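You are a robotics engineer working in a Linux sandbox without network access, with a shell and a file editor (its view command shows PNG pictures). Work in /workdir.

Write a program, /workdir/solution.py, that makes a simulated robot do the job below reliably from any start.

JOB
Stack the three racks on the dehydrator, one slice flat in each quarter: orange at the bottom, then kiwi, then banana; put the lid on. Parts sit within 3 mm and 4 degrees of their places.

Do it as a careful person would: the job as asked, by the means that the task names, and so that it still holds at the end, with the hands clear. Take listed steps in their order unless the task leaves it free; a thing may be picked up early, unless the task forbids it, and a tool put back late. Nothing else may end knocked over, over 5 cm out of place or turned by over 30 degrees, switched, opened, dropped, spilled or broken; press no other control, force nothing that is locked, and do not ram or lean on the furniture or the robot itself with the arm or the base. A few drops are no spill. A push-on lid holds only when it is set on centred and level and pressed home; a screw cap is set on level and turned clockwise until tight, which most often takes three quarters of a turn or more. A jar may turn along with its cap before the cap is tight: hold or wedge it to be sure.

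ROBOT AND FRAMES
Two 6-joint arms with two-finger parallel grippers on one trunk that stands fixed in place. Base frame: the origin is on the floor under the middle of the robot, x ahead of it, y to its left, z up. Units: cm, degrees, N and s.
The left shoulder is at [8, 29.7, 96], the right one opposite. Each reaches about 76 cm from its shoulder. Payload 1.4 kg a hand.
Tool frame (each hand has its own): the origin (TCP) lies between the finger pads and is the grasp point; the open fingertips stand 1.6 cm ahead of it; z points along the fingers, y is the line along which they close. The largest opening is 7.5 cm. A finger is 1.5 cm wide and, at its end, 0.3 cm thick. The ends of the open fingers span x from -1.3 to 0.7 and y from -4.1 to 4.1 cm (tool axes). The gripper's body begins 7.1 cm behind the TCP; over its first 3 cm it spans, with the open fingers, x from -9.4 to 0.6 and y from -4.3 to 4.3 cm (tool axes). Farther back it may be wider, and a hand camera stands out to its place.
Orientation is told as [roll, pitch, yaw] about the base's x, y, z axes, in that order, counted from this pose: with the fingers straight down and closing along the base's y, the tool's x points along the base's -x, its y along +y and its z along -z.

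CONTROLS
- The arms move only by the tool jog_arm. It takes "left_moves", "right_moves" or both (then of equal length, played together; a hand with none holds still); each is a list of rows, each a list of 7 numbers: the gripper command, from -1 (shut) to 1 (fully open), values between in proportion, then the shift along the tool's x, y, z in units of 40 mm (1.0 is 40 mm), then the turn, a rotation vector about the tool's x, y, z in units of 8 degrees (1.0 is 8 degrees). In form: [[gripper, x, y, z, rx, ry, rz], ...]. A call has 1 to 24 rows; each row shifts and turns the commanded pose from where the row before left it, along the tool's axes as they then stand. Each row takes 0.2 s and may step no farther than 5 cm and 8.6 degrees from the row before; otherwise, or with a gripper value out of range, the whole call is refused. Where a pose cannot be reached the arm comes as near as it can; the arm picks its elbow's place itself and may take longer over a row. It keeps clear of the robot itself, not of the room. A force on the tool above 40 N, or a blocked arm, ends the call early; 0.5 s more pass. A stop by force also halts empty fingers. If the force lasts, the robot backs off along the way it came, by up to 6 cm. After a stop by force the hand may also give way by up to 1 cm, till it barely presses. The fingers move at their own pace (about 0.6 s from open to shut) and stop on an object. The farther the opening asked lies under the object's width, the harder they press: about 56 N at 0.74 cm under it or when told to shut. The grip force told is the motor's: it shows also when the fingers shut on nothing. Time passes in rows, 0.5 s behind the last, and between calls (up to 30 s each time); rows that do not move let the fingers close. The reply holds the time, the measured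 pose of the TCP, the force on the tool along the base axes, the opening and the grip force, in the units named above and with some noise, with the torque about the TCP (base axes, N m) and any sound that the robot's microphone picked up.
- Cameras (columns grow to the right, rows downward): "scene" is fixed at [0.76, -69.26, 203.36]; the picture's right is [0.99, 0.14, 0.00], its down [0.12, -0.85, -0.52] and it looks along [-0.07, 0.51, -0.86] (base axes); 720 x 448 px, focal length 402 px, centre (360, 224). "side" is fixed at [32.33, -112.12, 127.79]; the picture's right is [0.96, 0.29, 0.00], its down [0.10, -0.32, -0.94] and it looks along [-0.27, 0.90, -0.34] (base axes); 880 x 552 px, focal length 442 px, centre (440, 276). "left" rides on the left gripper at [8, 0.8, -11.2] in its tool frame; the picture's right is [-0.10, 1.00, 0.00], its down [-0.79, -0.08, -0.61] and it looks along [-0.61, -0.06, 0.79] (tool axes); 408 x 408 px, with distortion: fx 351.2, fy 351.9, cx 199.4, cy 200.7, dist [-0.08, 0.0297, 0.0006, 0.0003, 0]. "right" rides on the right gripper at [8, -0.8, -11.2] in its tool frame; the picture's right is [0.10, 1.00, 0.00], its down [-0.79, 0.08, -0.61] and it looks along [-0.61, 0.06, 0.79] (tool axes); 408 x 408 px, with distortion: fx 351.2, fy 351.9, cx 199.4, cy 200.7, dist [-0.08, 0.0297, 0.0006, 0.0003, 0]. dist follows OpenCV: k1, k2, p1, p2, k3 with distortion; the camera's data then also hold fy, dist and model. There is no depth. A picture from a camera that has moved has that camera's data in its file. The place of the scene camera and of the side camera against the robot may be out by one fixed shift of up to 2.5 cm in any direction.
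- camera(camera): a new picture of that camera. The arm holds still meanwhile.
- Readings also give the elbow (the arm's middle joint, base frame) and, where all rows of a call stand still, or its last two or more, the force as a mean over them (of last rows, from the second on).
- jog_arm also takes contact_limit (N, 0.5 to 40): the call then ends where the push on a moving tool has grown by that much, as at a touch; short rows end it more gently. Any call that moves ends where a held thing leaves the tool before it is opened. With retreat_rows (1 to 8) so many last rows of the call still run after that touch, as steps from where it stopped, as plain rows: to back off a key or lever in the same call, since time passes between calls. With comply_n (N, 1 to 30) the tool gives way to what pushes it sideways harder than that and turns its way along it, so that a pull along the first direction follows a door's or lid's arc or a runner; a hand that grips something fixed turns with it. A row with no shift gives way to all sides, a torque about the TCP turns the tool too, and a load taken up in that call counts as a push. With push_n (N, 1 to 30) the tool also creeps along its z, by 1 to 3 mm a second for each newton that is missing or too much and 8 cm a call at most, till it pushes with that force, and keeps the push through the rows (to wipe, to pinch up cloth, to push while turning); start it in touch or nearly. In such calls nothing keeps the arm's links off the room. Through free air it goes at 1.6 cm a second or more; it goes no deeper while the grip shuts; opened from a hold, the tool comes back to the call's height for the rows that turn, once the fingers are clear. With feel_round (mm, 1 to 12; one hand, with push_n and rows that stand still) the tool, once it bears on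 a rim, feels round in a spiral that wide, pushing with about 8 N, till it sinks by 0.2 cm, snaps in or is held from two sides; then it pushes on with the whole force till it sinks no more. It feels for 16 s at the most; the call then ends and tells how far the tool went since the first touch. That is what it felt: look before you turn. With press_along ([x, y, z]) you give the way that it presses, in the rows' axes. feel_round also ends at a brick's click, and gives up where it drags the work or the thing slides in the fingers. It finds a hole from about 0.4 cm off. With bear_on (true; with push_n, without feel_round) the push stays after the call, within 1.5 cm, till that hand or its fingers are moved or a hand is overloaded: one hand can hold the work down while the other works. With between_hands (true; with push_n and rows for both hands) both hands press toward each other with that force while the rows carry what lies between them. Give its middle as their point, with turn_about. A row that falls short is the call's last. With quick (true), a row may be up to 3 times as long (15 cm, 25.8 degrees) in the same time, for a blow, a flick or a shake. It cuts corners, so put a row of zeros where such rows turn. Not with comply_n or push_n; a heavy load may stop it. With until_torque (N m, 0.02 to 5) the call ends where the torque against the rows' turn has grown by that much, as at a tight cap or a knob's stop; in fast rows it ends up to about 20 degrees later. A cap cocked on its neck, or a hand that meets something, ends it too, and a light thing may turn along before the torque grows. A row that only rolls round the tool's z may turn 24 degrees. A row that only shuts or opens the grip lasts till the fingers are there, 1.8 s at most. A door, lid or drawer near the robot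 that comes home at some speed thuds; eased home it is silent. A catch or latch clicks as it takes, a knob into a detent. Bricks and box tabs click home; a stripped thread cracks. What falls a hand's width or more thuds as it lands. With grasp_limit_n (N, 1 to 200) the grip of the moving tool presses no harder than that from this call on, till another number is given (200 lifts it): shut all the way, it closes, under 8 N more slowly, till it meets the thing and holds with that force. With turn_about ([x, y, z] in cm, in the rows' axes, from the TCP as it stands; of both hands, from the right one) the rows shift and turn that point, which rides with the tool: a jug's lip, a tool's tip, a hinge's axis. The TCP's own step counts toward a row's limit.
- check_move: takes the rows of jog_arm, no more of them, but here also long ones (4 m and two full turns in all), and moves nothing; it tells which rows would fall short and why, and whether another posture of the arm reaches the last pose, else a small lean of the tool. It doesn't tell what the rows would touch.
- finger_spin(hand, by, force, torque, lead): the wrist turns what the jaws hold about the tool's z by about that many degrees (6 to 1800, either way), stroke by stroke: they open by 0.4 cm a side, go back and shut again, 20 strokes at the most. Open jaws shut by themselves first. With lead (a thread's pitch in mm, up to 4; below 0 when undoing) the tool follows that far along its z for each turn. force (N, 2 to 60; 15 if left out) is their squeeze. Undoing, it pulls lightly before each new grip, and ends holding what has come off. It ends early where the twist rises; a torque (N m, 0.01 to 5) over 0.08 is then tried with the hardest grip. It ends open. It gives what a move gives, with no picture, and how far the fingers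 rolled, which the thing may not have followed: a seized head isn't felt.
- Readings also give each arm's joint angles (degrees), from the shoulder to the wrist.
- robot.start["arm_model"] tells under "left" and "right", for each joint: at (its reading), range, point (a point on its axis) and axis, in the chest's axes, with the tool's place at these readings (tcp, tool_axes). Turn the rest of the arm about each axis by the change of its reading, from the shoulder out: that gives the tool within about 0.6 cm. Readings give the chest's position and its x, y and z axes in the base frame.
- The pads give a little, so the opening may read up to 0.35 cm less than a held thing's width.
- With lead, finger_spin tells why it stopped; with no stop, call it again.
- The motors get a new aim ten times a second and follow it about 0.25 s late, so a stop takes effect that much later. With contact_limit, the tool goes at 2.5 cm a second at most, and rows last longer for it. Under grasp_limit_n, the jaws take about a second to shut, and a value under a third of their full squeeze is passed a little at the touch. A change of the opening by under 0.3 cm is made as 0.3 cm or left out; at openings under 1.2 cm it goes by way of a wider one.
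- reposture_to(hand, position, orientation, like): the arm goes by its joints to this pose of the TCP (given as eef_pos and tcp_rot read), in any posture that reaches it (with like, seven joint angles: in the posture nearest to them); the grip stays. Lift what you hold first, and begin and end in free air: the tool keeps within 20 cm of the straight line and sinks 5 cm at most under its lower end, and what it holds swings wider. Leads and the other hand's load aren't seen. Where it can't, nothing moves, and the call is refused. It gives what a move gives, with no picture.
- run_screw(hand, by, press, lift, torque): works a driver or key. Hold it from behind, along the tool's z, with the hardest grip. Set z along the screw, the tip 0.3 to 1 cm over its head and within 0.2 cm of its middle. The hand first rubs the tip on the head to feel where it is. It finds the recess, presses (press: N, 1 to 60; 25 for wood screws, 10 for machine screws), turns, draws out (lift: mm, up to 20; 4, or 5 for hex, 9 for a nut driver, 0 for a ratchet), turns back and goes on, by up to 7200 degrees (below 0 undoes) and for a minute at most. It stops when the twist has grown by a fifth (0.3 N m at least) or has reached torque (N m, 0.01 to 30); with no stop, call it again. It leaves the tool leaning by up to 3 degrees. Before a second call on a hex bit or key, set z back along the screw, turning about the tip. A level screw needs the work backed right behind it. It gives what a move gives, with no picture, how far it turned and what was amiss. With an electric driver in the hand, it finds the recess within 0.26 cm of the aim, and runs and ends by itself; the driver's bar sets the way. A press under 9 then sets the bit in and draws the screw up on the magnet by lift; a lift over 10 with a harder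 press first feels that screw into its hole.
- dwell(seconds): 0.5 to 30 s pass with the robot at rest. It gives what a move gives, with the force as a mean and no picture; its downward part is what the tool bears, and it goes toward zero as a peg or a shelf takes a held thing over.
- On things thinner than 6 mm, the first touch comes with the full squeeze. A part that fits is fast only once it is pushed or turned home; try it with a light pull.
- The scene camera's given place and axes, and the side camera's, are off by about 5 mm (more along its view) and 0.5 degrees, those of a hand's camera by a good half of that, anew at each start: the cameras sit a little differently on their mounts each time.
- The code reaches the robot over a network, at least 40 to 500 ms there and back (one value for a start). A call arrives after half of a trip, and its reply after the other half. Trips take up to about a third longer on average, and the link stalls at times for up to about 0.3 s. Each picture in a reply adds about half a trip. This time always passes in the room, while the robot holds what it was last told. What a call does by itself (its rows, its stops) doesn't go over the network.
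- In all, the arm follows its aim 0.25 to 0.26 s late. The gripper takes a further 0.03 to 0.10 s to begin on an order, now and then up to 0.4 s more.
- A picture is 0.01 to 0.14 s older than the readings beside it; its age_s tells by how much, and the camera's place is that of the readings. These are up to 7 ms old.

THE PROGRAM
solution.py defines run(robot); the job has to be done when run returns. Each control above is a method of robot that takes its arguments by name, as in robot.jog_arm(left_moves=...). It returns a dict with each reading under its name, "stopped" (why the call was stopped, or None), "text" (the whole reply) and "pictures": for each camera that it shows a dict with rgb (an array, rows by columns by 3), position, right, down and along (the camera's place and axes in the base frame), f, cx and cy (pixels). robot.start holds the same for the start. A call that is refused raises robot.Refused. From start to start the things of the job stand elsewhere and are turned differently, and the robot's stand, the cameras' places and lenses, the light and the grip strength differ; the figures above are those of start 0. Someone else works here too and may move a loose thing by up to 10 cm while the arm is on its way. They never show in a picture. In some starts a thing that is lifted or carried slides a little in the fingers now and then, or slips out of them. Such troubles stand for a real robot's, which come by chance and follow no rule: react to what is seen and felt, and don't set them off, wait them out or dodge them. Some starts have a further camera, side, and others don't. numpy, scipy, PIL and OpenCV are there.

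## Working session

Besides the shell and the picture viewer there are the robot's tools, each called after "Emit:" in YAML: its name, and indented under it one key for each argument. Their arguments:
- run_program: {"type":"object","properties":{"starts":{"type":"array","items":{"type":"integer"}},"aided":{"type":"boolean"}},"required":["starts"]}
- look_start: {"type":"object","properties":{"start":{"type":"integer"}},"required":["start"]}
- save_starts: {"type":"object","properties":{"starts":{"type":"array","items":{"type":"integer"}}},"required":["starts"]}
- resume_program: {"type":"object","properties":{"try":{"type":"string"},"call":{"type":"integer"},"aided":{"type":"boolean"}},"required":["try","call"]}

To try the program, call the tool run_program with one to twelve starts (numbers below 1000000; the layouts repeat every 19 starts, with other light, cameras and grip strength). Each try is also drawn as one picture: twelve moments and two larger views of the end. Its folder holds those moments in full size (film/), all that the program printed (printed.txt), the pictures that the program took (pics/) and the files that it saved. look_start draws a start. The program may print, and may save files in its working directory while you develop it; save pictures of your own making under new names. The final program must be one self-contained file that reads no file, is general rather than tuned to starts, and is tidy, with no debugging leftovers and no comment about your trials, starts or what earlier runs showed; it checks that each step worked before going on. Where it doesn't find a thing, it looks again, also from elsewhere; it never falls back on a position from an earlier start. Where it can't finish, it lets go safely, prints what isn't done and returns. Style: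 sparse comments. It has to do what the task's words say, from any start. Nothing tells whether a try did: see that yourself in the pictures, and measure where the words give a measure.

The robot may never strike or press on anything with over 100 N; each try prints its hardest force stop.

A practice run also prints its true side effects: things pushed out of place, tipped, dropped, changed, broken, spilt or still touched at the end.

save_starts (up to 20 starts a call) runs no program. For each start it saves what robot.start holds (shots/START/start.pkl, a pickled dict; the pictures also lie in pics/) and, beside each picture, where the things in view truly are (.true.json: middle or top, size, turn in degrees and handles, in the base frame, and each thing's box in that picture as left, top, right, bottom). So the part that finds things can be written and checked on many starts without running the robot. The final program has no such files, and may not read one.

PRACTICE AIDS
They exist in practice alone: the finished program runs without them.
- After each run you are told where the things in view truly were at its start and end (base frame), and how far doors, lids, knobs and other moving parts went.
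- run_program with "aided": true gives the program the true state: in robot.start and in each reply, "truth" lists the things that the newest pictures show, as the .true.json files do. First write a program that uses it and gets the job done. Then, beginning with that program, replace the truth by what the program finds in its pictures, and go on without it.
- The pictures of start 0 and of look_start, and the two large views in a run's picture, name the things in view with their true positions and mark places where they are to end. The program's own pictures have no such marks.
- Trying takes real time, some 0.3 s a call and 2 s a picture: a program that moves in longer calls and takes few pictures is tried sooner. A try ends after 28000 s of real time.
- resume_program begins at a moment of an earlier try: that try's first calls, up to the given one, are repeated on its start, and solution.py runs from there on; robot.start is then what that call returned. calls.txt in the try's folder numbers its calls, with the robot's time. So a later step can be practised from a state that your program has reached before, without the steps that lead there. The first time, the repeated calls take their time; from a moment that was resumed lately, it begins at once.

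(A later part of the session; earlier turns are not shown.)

Emit:
run_program:
  starts: [240,241,242,243,244,245,246,247,248,249,250,251]

```text
start 240: the program ran to its end; ended at 1989 s after 1178 calls; force stops 0; side effects: none; picture: runs/044_start240/film.png
truly, at the start (base frame, cm): dehydrator base middle [56.8, 2.7, 78.2], turned -93.0 degrees; drying rack middle [55.1, 24.4, 76.0], turned -89.0 degrees; orange slice middle [57.9, -15.3, 75.0], turned 89.0 degrees; orange slice middle [57.8, -22.7, 75.0], turned 139.0 degrees; orange slice middle [57.6, -30.1, 75.0], turned -171.0 degrees; orange slice middle [57.5, -37.5, 75.0], turned -121.0 degrees; drying rack middle [77.0, 26.1, 76.0], turned -97.0 degrees; kiwi slice middle [50.9, -15.1, 75.0], turned 89.0 degrees; kiwi slice middle [50.8, -22.5, 75.0], turned 139.0 degrees; kiwi slice middle [50.6, -29.9, 75.0], turned -171.0 degrees; kiwi slice middle [50.5, -37.3, 75.0], turned -121.0 degrees; drying rack middle [56.1, 48.6, 76.0], turned 91.0 degrees; banana slice middle [42.7, -17.5, 75.1], turned -107.0 degrees; banana slice middle [42.6, -23.7, 75.1], turned 151.0 degrees; banana slice middle [44.6, -29.8, 75.1], turned -171.0 degrees; banana slice middle [44.5, -37.2, 75.1], turned -121.0 degrees
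truly, at the end (base frame, cm): dehydrator base middle [54.7, 2.6, 78.2], turned -92.0 degrees; drying rack middle [54.6, 2.5, 83.8], turned -92.0 degrees; orange slice middle [59.0, 6.7, 82.7], turned 127.0 degrees; orange slice middle [58.6, -2.0, 82.7], turned -161.0 degrees; orange slice middle [50.1, -1.6, 82.7], turned 177.0 degrees; orange slice middle [50.4, 7.0, 82.7], turned -74.0 degrees; drying rack middle [54.4, 2.3, 90.4], turned -92.0 degrees; kiwi slice middle [59.3, 6.7, 86.0], turned 85.0 degrees; kiwi slice middle [58.8, -2.3, 86.0], turned -167.0 degrees; kiwi slice middle [50.4, 7.1, 86.0], turned -157.0 degrees; kiwi slice middle [49.9, -1.7, 86.0], turned -93.0 degrees; drying rack middle [54.5, 2.4, 87.1], turned -2.0 degrees; banana slice middle [59.0, 6.5, 89.4], turned -96.0 degrees; banana slice middle [50.3, 6.9, 89.4], turned 161.0 degrees; banana slice middle [49.6, -1.8, 89.4], turned -174.0 degrees; banana slice middle [58.4, -2.3, 89.4], turned -96.0 degrees

start 241: the program ran to its end; ended at 808 s after 460 calls; force stops 0; side effects: none; picture: runs/044_start241/film.png
truly, at the start (base frame, cm): dehydrator base middle [40.8, 37.3, 78.2], turned -99.0 degrees; drying rack middle [41.0, 58.1, 76.0], turned -92.0 degrees; orange slice middle [46.7, 19.7, 75.0], turned 85.0 degrees; orange slice middle [46.1, 12.3, 75.0], turned 135.0 degrees; orange slice middle [45.4, 4.9, 75.0], turned -175.0 degrees; orange slice middle [46.2, -3.6, 75.0], turned -155.0 degrees; drying rack middle [63.2, 63.6, 76.0], turned -99.0 degrees; kiwi slice middle [39.7, 20.3, 75.0], turned 85.0 degrees; kiwi slice middle [39.1, 12.9, 75.0], turned 135.0 degrees; kiwi slice middle [38.5, 5.6, 75.0], turned -175.0 degrees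; kiwi slice middle [37.8, -1.8, 75.0], turned -125.0 degrees; drying rack middle [43.6, 78.7, 76.0], turned -94.0 degrees; banana slice middle [33.8, 20.8, 75.1], turned 85.0 degrees; banana slice middle [33.1, 13.4, 75.1], turned 135.0 degrees; banana slice middle [32.5, 6.1, 75.1], turned -175.0 degrees; banana slice middle [31.9, -1.3, 75.1], turned -125.0 degrees
truly, at the end (base frame, cm): dehydrator base middle [40.8, 37.3, 78.2], turned -99.0 degrees; drying rack middle [40.8, 37.2, 83.8], turned -100.0 degrees; orange slice middle [35.7, 33.7, 82.7], turned 160.0 degrees; orange slice middle [45.8, 40.9, 82.7], turned -110.0 degrees; orange slice middle [37.2, 42.4, 82.7], turned 180.0 degrees; drying rack middle [40.8, 37.2, 90.4], turned -100.0 degrees; kiwi slice middle [35.8, 33.7, 86.0], turned 155.0 degrees; kiwi slice middle [37.2, 42.3, 86.0], turned -175.0 degrees; kiwi slice middle [44.4, 32.2, 86.0], turned 170.0 degrees; kiwi slice middle [45.9, 40.9, 86.0], turned -40.0 degrees; drying rack middle [40.8, 37.3, 87.1], turned -100.0 degrees; banana slice middle [45.9, 40.8, 89.4], turned 114.0 degrees; banana slice middle [44.3, 32.1, 89.4], turned 170.0 degrees; banana slice middle [35.7, 33.7, 89.4], turned -130.0 degrees; banana slice middle [37.3, 42.4, 89.4], turned -56.0 degrees; dehydrator lid middle [40.8, 37.3, 93.6], turned 80.0 degrees

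start 242: the program ran to its end; ended at 1272 s after 613 calls; force stops 0; side effects: none; picture: runs/044_start242/film.png
truly, at the start (base frame, cm): dehydrator base middle [55.0, 11.9, 78.2], turned 1.0 degrees; drying rack middle [50.8, 35.0, 76.0], turned -98.0 degrees; orange slice middle [55.0, -5.7, 75.0], turned 81.0 degrees; orange slice middle [53.9, -13.0, 75.0], turned 131.0 degrees; orange slice middle [52.7, -20.3, 75.0], turned -179.0 degrees; orange slice middle [51.6, -27.6, 75.0], turned -129.0 degrees; drying rack middle [74.9, 34.9, 76.0], turned 81.0 degrees; kiwi slice middle [48.1, -4.6, 75.0], turned 81.0 degrees; kiwi slice middle [46.9, -11.9, 75.0], turned 131.0 degrees; kiwi slice middle [45.8, -19.2, 75.0], turned -179.0 degrees; kiwi slice middle [44.7, -26.6, 75.0], turned -129.0 degrees; drying rack middle [56.1, 54.7, 76.0], turned -99.0 degrees; banana slice middle [42.1, -3.7, 75.1], turned 81.0 degrees; banana slice middle [41.0, -11.0, 75.1], turned 131.0 degrees; banana slice middle [39.9, -18.3, 75.1], turned -179.0 degrees; banana slice middle [38.8, -25.7, 75.1], turned -129.0 degrees
truly, at the end (base frame, cm): dehydrator base middle [55.0, 11.9, 78.2], turned 1.0 degrees; drying rack middle [55.0, 11.8, 87.1], turned -180.0 degrees; orange slice middle [59.4, 16.2, 82.7], turned 147.0 degrees; orange slice middle [59.5, 7.5, 82.7], turned 126.0 degrees; orange slice middle [50.7, 7.5, 82.7], turned 152.0 degrees; orange slice middle [50.7, 16.1, 82.7], turned -49.0 degrees; drying rack middle [55.0, 11.9, 90.4], turned 0.0 degrees; kiwi slice middle [50.6, 16.2, 86.0], turned 149.0 degrees; kiwi slice middle [59.3, 16.2, 86.0], turned -163.0 degrees; kiwi slice middle [59.4, 7.5, 86.0], turned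 -153.0 degrees; kiwi slice middle [50.8, 7.3, 86.0], turned -131.0 degrees; drying rack middle [55.0, 11.8, 83.8], turned -180.0 degrees; banana slice middle [50.6, 16.3, 89.4], turned 117.0 degrees; banana slice middle [50.6, 7.5, 89.4], turned 157.0 degrees; banana slice middle [59.4, 16.3, 89.4], turned -122.0 degrees; banana slice middle [59.4, 7.5, 89.4], turned -103.0 degrees

start 243: the program ran to its end; ended at 998 s after 572 calls; force stops 0; side effects: none; picture: runs/044_start243/film.png
truly, at the start (base frame, cm): dehydrator base middle [52.0, 30.3, 78.2], turned -96.0 degrees; drying rack middle [50.4, 51.8, 76.0], turned -96.0 degrees; orange slice middle [55.0, 12.2, 75.0], turned 89.0 degrees; orange slice middle [54.9, 4.8, 75.0], turned 139.0 degrees; orange slice middle [54.8, -2.6, 75.0], turned -171.0 degrees; orange slice middle [54.7, -10.0, 75.0], turned -121.0 degrees; drying rack middle [71.6, 53.1, 76.0], turned -99.0 degrees; kiwi slice middle [48.0, 12.3, 75.0], turned 89.0 degrees; kiwi slice middle [47.9, 4.9, 75.0], turned 139.0 degrees; kiwi slice middle [47.8, -2.5, 75.0], turned -171.0 degrees; kiwi slice middle [47.7, -9.9, 75.0], turned -121.0 degrees; drying rack middle [50.4, 72.3, 76.0], turned -90.0 degrees; banana slice middle [40.7, 11.2, 75.1], turned 47.0 degrees; banana slice middle [41.9, 5.0, 75.1], turned 139.0 degrees; banana slice middle [41.8, -2.4, 75.1], turned -171.0 degrees; banana slice middle [41.7, -9.8, 75.1], turned -121.0 degrees
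truly, at the end (base frame, cm): dehydrator base middle [52.0, 30.3, 78.2], turned -96.0 degrees; drying rack middle [52.0, 30.2, 83.8], turned -96.0 degrees; orange slice middle [47.1, 26.5, 82.7], turned 17.0 degrees; orange slice middle [48.1, 35.1, 82.7], turned -168.0 degrees; orange slice middle [55.9, 25.5, 82.7], turned 123.0 degrees; orange slice middle [56.7, 34.1, 82.7], turned -33.0 degrees; drying rack middle [52.0, 30.2, 90.4], turned -96.0 degrees; kiwi slice middle [47.1, 26.4, 86.0], turned 167.0 degrees; kiwi slice middle [56.8, 34.2, 86.0], turned -157.0 degrees; kiwi slice middle [55.8, 25.6, 86.0], turned -177.0 degrees; kiwi slice middle [48.1, 35.1, 86.0], turned -68.0 degrees; drying rack middle [52.0, 30.3, 87.1], turned -96.0 degrees; banana slice middle [47.1, 26.4, 89.4], turned 51.0 degrees; banana slice middle [48.1, 35.1, 89.4], turned 177.0 degrees; banana slice middle [55.8, 25.4, 89.4], turned -137.0 degrees; banana slice middle [56.8, 34.1, 89.4], turned -77.0 degrees

start 244: the program ran to its end; ended at 1019 s after 619 calls; force stops 0; side effects: none; picture: runs/044_start244/film.png
truly, at the start (base frame, cm): dehydrator base middle [49.5, 29.9, 78.2], turned 88.0 degrees; drying rack middle [47.9, 50.4, 76.0], turned -90.0 degrees; orange slice middle [56.0, 14.1, 75.0], turned 92.0 degrees; orange slice middle [56.2, 6.8, 75.0], turned 142.0 degrees; orange slice middle [56.4, -0.6, 75.0], turned -168.0 degrees; orange slice middle [56.7, -8.0, 75.0], turned -118.0 degrees; drying rack middle [69.6, 56.5, 76.0], turned -86.0 degrees; kiwi slice middle [49.0, 13.9, 75.0], turned 92.0 degrees; kiwi slice middle [49.2, 6.5, 75.0], turned 142.0 degrees; kiwi slice middle [49.4, -0.9, 75.0], turned -168.0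 degrees; kiwi slice middle [49.7, -8.3, 75.0], turned -118.0 degrees; drying rack middle [48.3, 75.8, 76.0], turned -87.0 degrees; banana slice middle [40.9, 12.5, 75.1], turned -148.0 degrees; banana slice middle [43.2, 6.3, 75.1], turned 142.0 degrees; banana slice middle [43.4, -1.1, 75.1], turned -168.0 degrees; banana slice middle [43.4, -6.2, 75.1], turned 176.0 degrees
truly, at the end (base frame, cm): dehydrator base middle [57.5, 31.0, 78.2], turned 90.0 degrees; drying rack middle [57.6, 31.0, 83.8], turned -90.0 degrees; orange slice middle [53.2, 35.3, 82.7], turned 72.0 degrees; orange slice middle [53.3, 26.7, 82.7], turned 141.0 degrees; orange slice middle [61.9, 26.8, 82.7], turned 176.0 degrees; orange slice middle [61.9, 35.5, 82.7], turned -34.0 degrees; drying rack middle [57.5, 31.0, 90.4], turned -90.0 degrees; kiwi slice middle [61.9, 26.7, 86.0], turned 101.0 degrees; kiwi slice middle [53.2, 26.6, 86.0], turned 161.0 degrees; kiwi slice middle [53.1, 35.4, 86.0], turned -119.0 degrees; kiwi slice middle [62.0, 35.4, 86.0], turned -49.0 degrees; drying rack middle [57.6, 31.0, 87.1], turned -90.0 degrees; banana slice middle [53.1, 26.6, 89.4], turned -154.0 degrees; banana slice middle [61.9, 35.4, 89.4], turned 170.0 degrees; banana slice middle [61.8, 26.7, 89.4], turned -134.0 degrees; banana slice middle [53.1, 35.5, 89.4], turned -141.0 degrees

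start 245: the program ran to its end; ended at 3307 s after 1356 calls; force stops 0; side effects: none; picture: runs/044_start245/film.png
truly, at the start (base frame, cm): dehydrator base middle [53.8, 21.7, 78.2], turned -106.0 degrees; drying rack middle [53.9, 42.9, 76.0], turned -101.0 degrees; orange slice middle [57.9, 4.8, 75.0], turned 81.0 degrees; orange slice middle [56.7, -2.5, 75.0], turned 131.0 degrees; orange slice middle [55.5, -9.8, 75.0], turned -179.0 degrees; orange slice middle [54.4, -17.1, 75.0], turned -129.0 degrees; drying rack middle [77.8, 41.2, 76.0], turned -92.0 degrees; kiwi slice middle [51.0, 5.9, 75.0], turned 81.0 degrees; kiwi slice middle [49.8, -1.4, 75.0], turned 131.0 degrees; kiwi slice middle [48.6, -8.7, 75.0], turned -179.0 degrees; kiwi slice middle [47.5, -16.0, 75.0], turned -129.0 degrees; drying rack middle [64.1, 73.0, 76.0], turned -47.0 degrees; banana slice middle [45.0, 6.9, 75.1], turned 81.0 degrees; banana slice middle [41.5, -1.5, 75.1], turned 93.0 degrees; banana slice middle [42.0, -9.5, 75.1], turned 158.0 degrees; banana slice middle [39.6, -16.5, 75.1], turned -108.0 degrees
truly, at the end (base frame, cm): dehydrator base middle [53.8, 21.7, 78.2], turned -106.0 degrees; drying rack middle [53.8, 21.7, 83.8], turned -106.0 degrees; orange slice middle [50.8, 27.1, 82.7], turned 174.0 degrees; orange slice middle [59.2, 24.6, 82.7], turned -111.0 degrees; orange slice middle [48.4, 18.7, 82.7], turned 170.0 degrees; drying rack middle [53.8, 21.7, 90.4], turned -106.0 degrees; kiwi slice middle [48.3, 18.8, 86.0], turned 89.0 degrees; kiwi slice middle [50.8, 27.3, 86.0], turned 164.0 degrees; kiwi slice middle [59.2, 24.7, 86.0], turned -146.0 degrees; kiwi slice middle [56.9, 16.2, 86.0], turned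 -130.0 degrees; drying rack middle [53.9, 21.7, 87.1], turned -106.0 degrees; banana slice middle [50.8, 27.1, 89.4], turned 109.0 degrees; banana slice middle [48.2, 18.7, 89.4], turned 85.0 degrees; banana slice middle [56.7, 16.2, 89.4], turned -180.0 degrees; banana slice middle [59.2, 24.6, 89.4], turned -83.0 degrees; dehydrator lid middle [83.9, -12.2, 75.9], turned 50.0 degrees
Stopped because too many tries failed. Not done: the lid over the banana.

start 246: the program ran to its end; ended at 1152 s after 585 calls; force stops 0; side effects: none; picture: runs/044_start246/film.png
truly, at the start (base frame, cm): dehydrator base middle [53.6, 16.9, 78.2], turned -93.0 degrees; drying rack middle [52.0, 42.2, 76.0], turned -86.0 degrees; orange slice middle [58.5, 1.6, 75.0], turned 87.0 degrees; orange slice middle [58.1, -5.7, 75.0], turned 137.0 degrees; orange slice middle [57.6, -13.1, 75.0], turned -173.0 degrees; orange slice middle [57.2, -20.5, 75.0], turned -123.0 degrees; drying rack middle [73.9, 40.2, 76.0], turned 175.0 degrees; kiwi slice middle [51.5, 2.1, 75.0], turned 87.0 degrees; kiwi slice middle [51.1, -5.3, 75.0], turned 137.0 degrees; kiwi slice middle [50.6, -12.7, 75.0], turned -173.0 degrees; kiwi slice middle [50.2, -20.1, 75.0], turned -123.0 degrees; drying rack middle [52.4, 64.5, 76.0], turned 176.0 degrees; banana slice middle [45.5, 2.4, 75.1], turned 87.0 degrees; banana slice middle [45.1, -5.0, 75.1], turned 137.0 degrees; banana slice middle [44.7, -12.4, 75.1], turned -173.0 degrees; banana slice middle [44.2, -19.7, 75.1], turned -123.0 degrees
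truly, at the end (base frame, cm): dehydrator base middle [53.6, 16.9, 78.2], turned -93.0 degrees; drying rack middle [53.7, 17.0, 83.8], turned 177.0 degrees; orange slice middle [57.7, 12.4, 82.7], turned 47.0 degrees; orange slice middle [58.3, 20.9, 82.7], turned -142.0 degrees; orange slice middle [49.1, 12.9, 82.7], turned 157.0 degrees; orange slice middle [49.5, 21.6, 82.7], turned -124.0 degrees; drying rack middle [53.5, 17.0, 90.4], turned 177.0 degrees; kiwi slice middle [58.1, 21.1, 86.0], turned 94.0 degrees; kiwi slice middle [49.0, 12.9, 86.0], turned 154.0 degrees; kiwi slice middle [57.7, 12.3, 86.0], turned -166.0 degrees; kiwi slice middle [49.5, 21.6, 86.0], turned -95.0 degrees; drying rack middle [53.6, 17.0, 87.1], turned 87.0 degrees; banana slice middle [49.5, 21.5, 89.4], turned 124.0 degrees; banana slice middle [48.9, 12.8, 89.4], turned 155.0 degrees; banana slice middle [58.2, 21.1, 89.4], turned -126.0 degrees; banana slice middle [57.8, 12.3, 89.4], turned -92.0 degrees

start 247: the program ran to its end; ended at 1165 s after 547 calls; force stops 0; side effects: none; picture: runs/044_start247/film.png
truly, at the start (base frame, cm): dehydrator base middle [49.5, 28.6, 78.2], turned 95.0 degrees; drying rack middle [44.2, 48.3, 76.0], turned -81.0 degrees; orange slice middle [55.4, 11.0, 75.0], turned 97.0 degrees; orange slice middle [56.3, 3.7, 75.0], turned 147.0 degrees; orange slice middle [57.2, -3.7, 75.0], turned -163.0 degrees; orange slice middle [69.5, -11.7, 74.5], turned -106.0 degrees; drying rack middle [65.8, 59.0, 76.0], turned -84.0 degrees; kiwi slice middle [48.4, 10.2, 75.0], turned 97.0 degrees; kiwi slice middle [49.3, 2.8, 75.0], turned 147.0 degrees; kiwi slice middle [50.3, -4.5, 75.0], turned -163.0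 degrees; kiwi slice middle [51.2, -11.9, 75.0], turned -113.0 degrees; drying rack middle [40.6, 77.7, 76.0], turned -77.0 degrees; banana slice middle [40.7, 6.4, 75.1], turned 14.0 degrees; banana slice middle [41.4, 0.5, 75.1], turned 44.0 degrees; banana slice middle [44.3, -5.3, 75.1], turned -163.0 degrees; banana slice middle [45.2, -12.6, 75.1], turned -113.0 degrees
truly, at the end (base frame, cm): dehydrator base middle [49.5, 28.6, 78.2], turned 95.0 degrees; drying rack middle [49.6, 28.6, 83.8], turned -175.0 degrees; orange slice middle [44.8, 32.5, 82.7], turned 147.0 degrees; orange slice middle [53.5, 33.4, 82.7], turned -135.0 degrees; orange slice middle [54.2, 24.6, 82.7], turned -173.0 degrees; orange slice middle [45.5, 23.8, 82.7], turned -105.0 degrees; drying rack middle [49.5, 28.7, 90.4], turned -85.0 degrees; kiwi slice middle [54.2, 24.6, 86.0], turned 101.0 degrees; kiwi slice middle [44.9, 32.6, 86.0], turned -169.0 degrees; kiwi slice middle [45.7, 23.9, 86.0], turned -134.0 degrees; kiwi slice middle [53.5, 33.4, 86.0], turned -40.0 degrees; drying rack middle [49.6, 28.6, 87.1], turned -175.0 degrees; banana slice middle [44.7, 32.6, 89.4], turned 9.0 degrees; banana slice middle [45.5, 23.9, 89.4], turned 29.0 degrees; banana slice middle [54.1, 24.7, 89.4], turned -125.0 degrees; banana slice middle [53.6, 33.3, 89.4], turned -69.0 degrees
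Stopped because the hand cannot get at the lid. Not done: the lid over the banana.

start 248: the program ran to its end; ended at 892 s after 522 calls; force stops 0; side effects: none; picture: runs/044_start248/film.png
truly, at the start (base frame, cm): dehydrator base middle [50.6, 27.7, 78.2], turned -89.0 degrees; drying rack middle [48.6, 51.5, 76.0], turned -94.0 degrees; orange slice middle [56.1, 9.2, 75.0], turned 87.0 degrees; orange slice middle [55.8, 1.8, 75.0], turned 137.0 degrees; orange slice middle [55.4, -5.6, 75.0], turned -173.0 degrees; orange slice middle [55.0, -13.0, 75.0], turned -123.0 degrees; drying rack middle [72.8, 58.5, 76.0], turned -177.0 degrees; kiwi slice middle [49.1, 9.6, 75.0], turned 87.0 degrees; kiwi slice middle [48.8, 2.2, 75.0], turned 137.0 degrees; kiwi slice middle [48.4, -5.2, 75.0], turned -173.0 degrees; kiwi slice middle [48.0, -12.6, 75.0], turned -123.0 degrees; drying rack middle [49.1, 74.2, 76.0], turned -15.0 degrees; banana slice middle [43.2, 9.9, 75.1], turned 87.0 degrees; banana slice middle [42.8, 2.5, 75.1], turned 137.0 degrees; banana slice middle [42.4, -4.9, 75.1], turned -173.0 degrees; banana slice middle [42.0, -12.3, 75.1], turned -123.0 degrees
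truly, at the end (base frame, cm): dehydrator base middle [50.6, 27.7, 78.2], turned -89.0 degrees; drying rack middle [50.6, 27.7, 83.8], turned -90.0 degrees; orange slice middle [46.2, 32.1, 82.7], turned 68.0 degrees; orange slice middle [46.4, 23.3, 82.7], turned 138.0 degrees; orange slice middle [55.1, 23.5, 82.7], turned -177.0 degrees; orange slice middle [54.9, 32.1, 82.7], turned -33.0 degrees; drying rack middle [50.6, 27.8, 90.4], turned -180.0 degrees; kiwi slice middle [46.2, 32.0, 86.0], turned 81.0 degrees; kiwi slice middle [55.2, 23.4, 86.0], turned 129.0 degrees; kiwi slice middle [54.9, 32.0, 86.0], turned -92.0 degrees; kiwi slice middle [46.2, 23.3, 86.0], turned -83.0 degrees; drying rack middle [50.6, 27.7, 87.1], turned -90.0 degrees; banana slice middle [55.1, 32.2, 89.4], turned 118.0 degrees; banana slice middle [46.3, 23.4, 89.4], turned 168.0 degrees; banana slice middle [46.2, 32.1, 89.4], turned -127.0 degrees; banana slice middle [55.1, 23.4, 89.4], turned -82.0 degrees

start 249: the program ran to its end; ended at 980 s after 493 calls; force stops 0; side effects: none; picture: runs/044_start249/film.png
truly, at the start (base frame, cm): dehydrator base middle [38.4, 40.6, 78.2], turned -48.0 degrees; drying rack middle [21.3, 57.2, 76.0], turned -62.0 degrees; orange slice middle [50.5, 27.2, 75.0], turned 122.0 degrees; orange slice middle [54.4, 20.9, 75.0], turned 172.0 degrees; orange slice middle [58.3, 14.6, 75.0], turned -138.0 degrees; orange slice middle [62.1, 8.3, 75.0], turned -88.0 degrees; drying rack middle [40.4, 68.1, 76.0], turned 39.0 degrees; kiwi slice middle [44.6, 23.5, 75.0], turned 122.0 degrees; kiwi slice middle [48.4, 17.2, 75.0], turned 172.0 degrees; kiwi slice middle [52.3, 10.9, 75.0], turned -138.0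 degrees; kiwi slice middle [56.2, 4.6, 75.0], turned -88.0 degrees; drying rack middle [10.2, 79.5, 76.0], turned 106.0 degrees; banana slice middle [39.4, 20.4, 75.1], turned 122.0 degrees; banana slice middle [43.3, 14.1, 75.1], turned 172.0 degrees; banana slice middle [47.2, 7.8, 75.1], turned -138.0 degrees; banana slice middle [51.1, 1.5, 75.1], turned -88.0 degrees
truly, at the end (base frame, cm): dehydrator base middle [38.4, 40.6, 78.2], turned -48.0 degrees; drying rack middle [38.4, 40.6, 87.1], turned -138.0 degrees; orange slice middle [32.4, 41.0, 82.7], turned 142.0 degrees; orange slice middle [38.0, 34.5, 82.7], turned -167.0 degrees; orange slice middle [38.9, 46.7, 82.7], turned -32.0 degrees; orange slice middle [44.6, 40.3, 82.7], turned -82.0 degrees; drying rack middle [38.4, 40.7, 90.4], turned -48.0 degrees; kiwi slice middle [38.1, 34.4, 86.0], turned -146.0 degrees; kiwi slice middle [32.4, 41.0, 86.0], turned -166.0 degrees; kiwi slice middle [38.9, 46.7, 86.0], turned -37.0 degrees; kiwi slice middle [44.7, 40.3, 86.0], turned -55.0 degrees; drying rack middle [38.5, 40.6, 83.8], turned 42.0 degrees; banana slice middle [44.7, 40.3, 89.4], turned 175.0 degrees; banana slice middle [32.3, 40.9, 89.4], turned -147.0 degrees; banana slice middle [38.7, 46.7, 89.4], turned -81.0 degrees; banana slice middle [38.1, 34.4, 89.4], turned -82.0 degrees

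start 250: the program ran to its end; ended at 1457 s after 696 calls; force stops 0; side effects: none; picture: runs/044_start250/film.png
truly, at the start (base frame, cm): dehydrator base middle [55.7, 9.7, 78.2], turned 179.0 degrees; drying rack middle [48.6, 34.1, 76.0], turned -99.0 degrees; orange slice middle [56.1, -8.2, 75.0], turned 90.0 degrees; orange slice middle [56.1, -15.6, 75.0], turned 140.0 degrees; orange slice middle [56.1, -23.0, 75.0], turned -170.0 degrees; orange slice middle [56.1, -30.4, 75.0], turned -120.0 degrees; drying rack middle [72.0, 34.9, 76.0], turned 167.0 degrees; kiwi slice middle [49.1, -8.2, 75.0], turned 90.0 degrees; kiwi slice middle [49.1, -15.6, 75.0], turned 140.0 degrees; kiwi slice middle [49.1, -23.0, 75.0], turned -170.0 degrees; kiwi slice middle [49.1, -30.4, 75.0], turned -120.0 degrees; drying rack middle [53.5, 60.7, 76.0], turned 144.0 degrees; banana slice middle [43.1, -8.2, 75.1], turned 90.0 degrees; banana slice middle [43.1, -15.6, 75.1], turned 140.0 degrees; banana slice middle [43.1, -23.0, 75.1], turned -170.0 degrees; banana slice middle [41.0, -31.9, 75.1], turned 151.0 degrees
truly, at the end (base frame, cm): dehydrator base middle [55.7, 9.6, 78.2], turned 179.0 degrees; drying rack middle [55.7, 9.6, 87.1], turned 179.0 degrees; orange slice middle [59.9, 5.1, 82.7], turned 54.0 degrees; orange slice middle [51.1, 5.3, 82.7], turned 99.0 degrees; orange slice middle [60.1, 13.7, 82.7], turned -106.0 degrees; orange slice middle [51.4, 14.1, 82.7], turned -6.0 degrees; drying rack middle [55.6, 9.6, 90.4], turned 179.0 degrees; kiwi slice middle [51.4, 14.1, 86.0], turned 139.0 degrees; kiwi slice middle [60.0, 5.2, 86.0], turned 160.0 degrees; kiwi slice middle [51.3, 5.5, 86.0], turned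 -128.0 degrees; kiwi slice middle [60.2, 13.9, 86.0], turned -6.0 degrees; drying rack middle [55.8, 9.6, 83.8], turned 89.0 degrees; banana slice middle [51.4, 14.1, 89.4], turned 135.0 degrees; banana slice middle [60.1, 13.9, 89.4], turned -165.0 degrees; banana slice middle [59.9, 5.3, 89.4], turned -147.0 degrees; banana slice middle [51.2, 5.3, 89.4], turned -124.0 degrees

start 251: the program ran to its end; ended at 1205 s after 574 calls; force stops 0; side effects: none; picture: runs/044_start251/film.png
truly, at the start (base frame, cm): dehydrator base middle [49.3, 18.4, 78.2], turned -115.0 degrees; drying rack middle [57.2, 41.3, 76.0], turned -120.0 degrees; orange slice middle [43.7, 2.5, 75.0], turned 58.0 degrees; orange slice middle [39.8, -3.8, 75.0], turned 108.0 degrees; orange slice middle [35.9, -10.1, 75.0], turned 158.0 degrees; orange slice middle [32.0, -16.4, 75.0], turned -152.0 degrees; drying rack middle [77.0, 28.9, 76.0], turned 140.0 degrees; kiwi slice middle [37.7, 6.2, 75.0], turned 58.0 degrees; kiwi slice middle [33.8, -0.1, 75.0], turned 108.0 degrees; kiwi slice middle [29.9, -6.4, 75.0], turned 158.0 degrees; kiwi slice middle [26.1, -12.7, 75.0], turned -152.0 degrees; drying rack middle [75.2, 57.7, 76.0], turned -53.0 degrees; banana slice middle [30.7, 9.6, 75.1], turned -147.0 degrees; banana slice middle [28.7, 3.1, 75.1], turned 108.0 degrees; banana slice middle [24.8, -3.2, 75.1], turned 158.0 degrees; banana slice middle [21.0, -9.5, 75.1], turned -152.0 degrees
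truly, at the end (base frame, cm): dehydrator base middle [49.3, 18.4, 78.2], turned -115.0 degrees; drying rack middle [49.3, 18.4, 83.8], turned -116.0 degrees; orange slice middle [47.4, 24.2, 82.7], turned 58.0 degrees; orange slice middle [55.1, 20.5, 82.7], turned -131.0 degrees; orange slice middle [51.5, 12.6, 82.7], turned -142.0 degrees; drying rack middle [49.3, 18.4, 90.4], turned 155.0 degrees; kiwi slice middle [43.6, 16.3, 86.0], turned 134.0 degrees; kiwi slice middle [55.1, 20.4, 86.0], turned 168.0 degrees; kiwi slice middle [47.2, 24.1, 86.0], turned -146.0 degrees; kiwi slice middle [51.5, 12.6, 86.0], turned -137.0 degrees; drying rack middle [49.4, 18.3, 87.1], turned -115.0 degrees; banana slice middle [51.5, 12.4, 89.4], turned -137.0 degrees; banana slice middle [55.2, 20.3, 89.4], turned 149.0 degrees; banana slice middle [47.2, 24.1, 89.4], turned -151.0 degrees; banana slice middle [43.5, 16.2, 89.4], turned -101.0 degrees; dehydrator lid middle [49.2, 18.3, 93.6], turned 155.0 degrees
```

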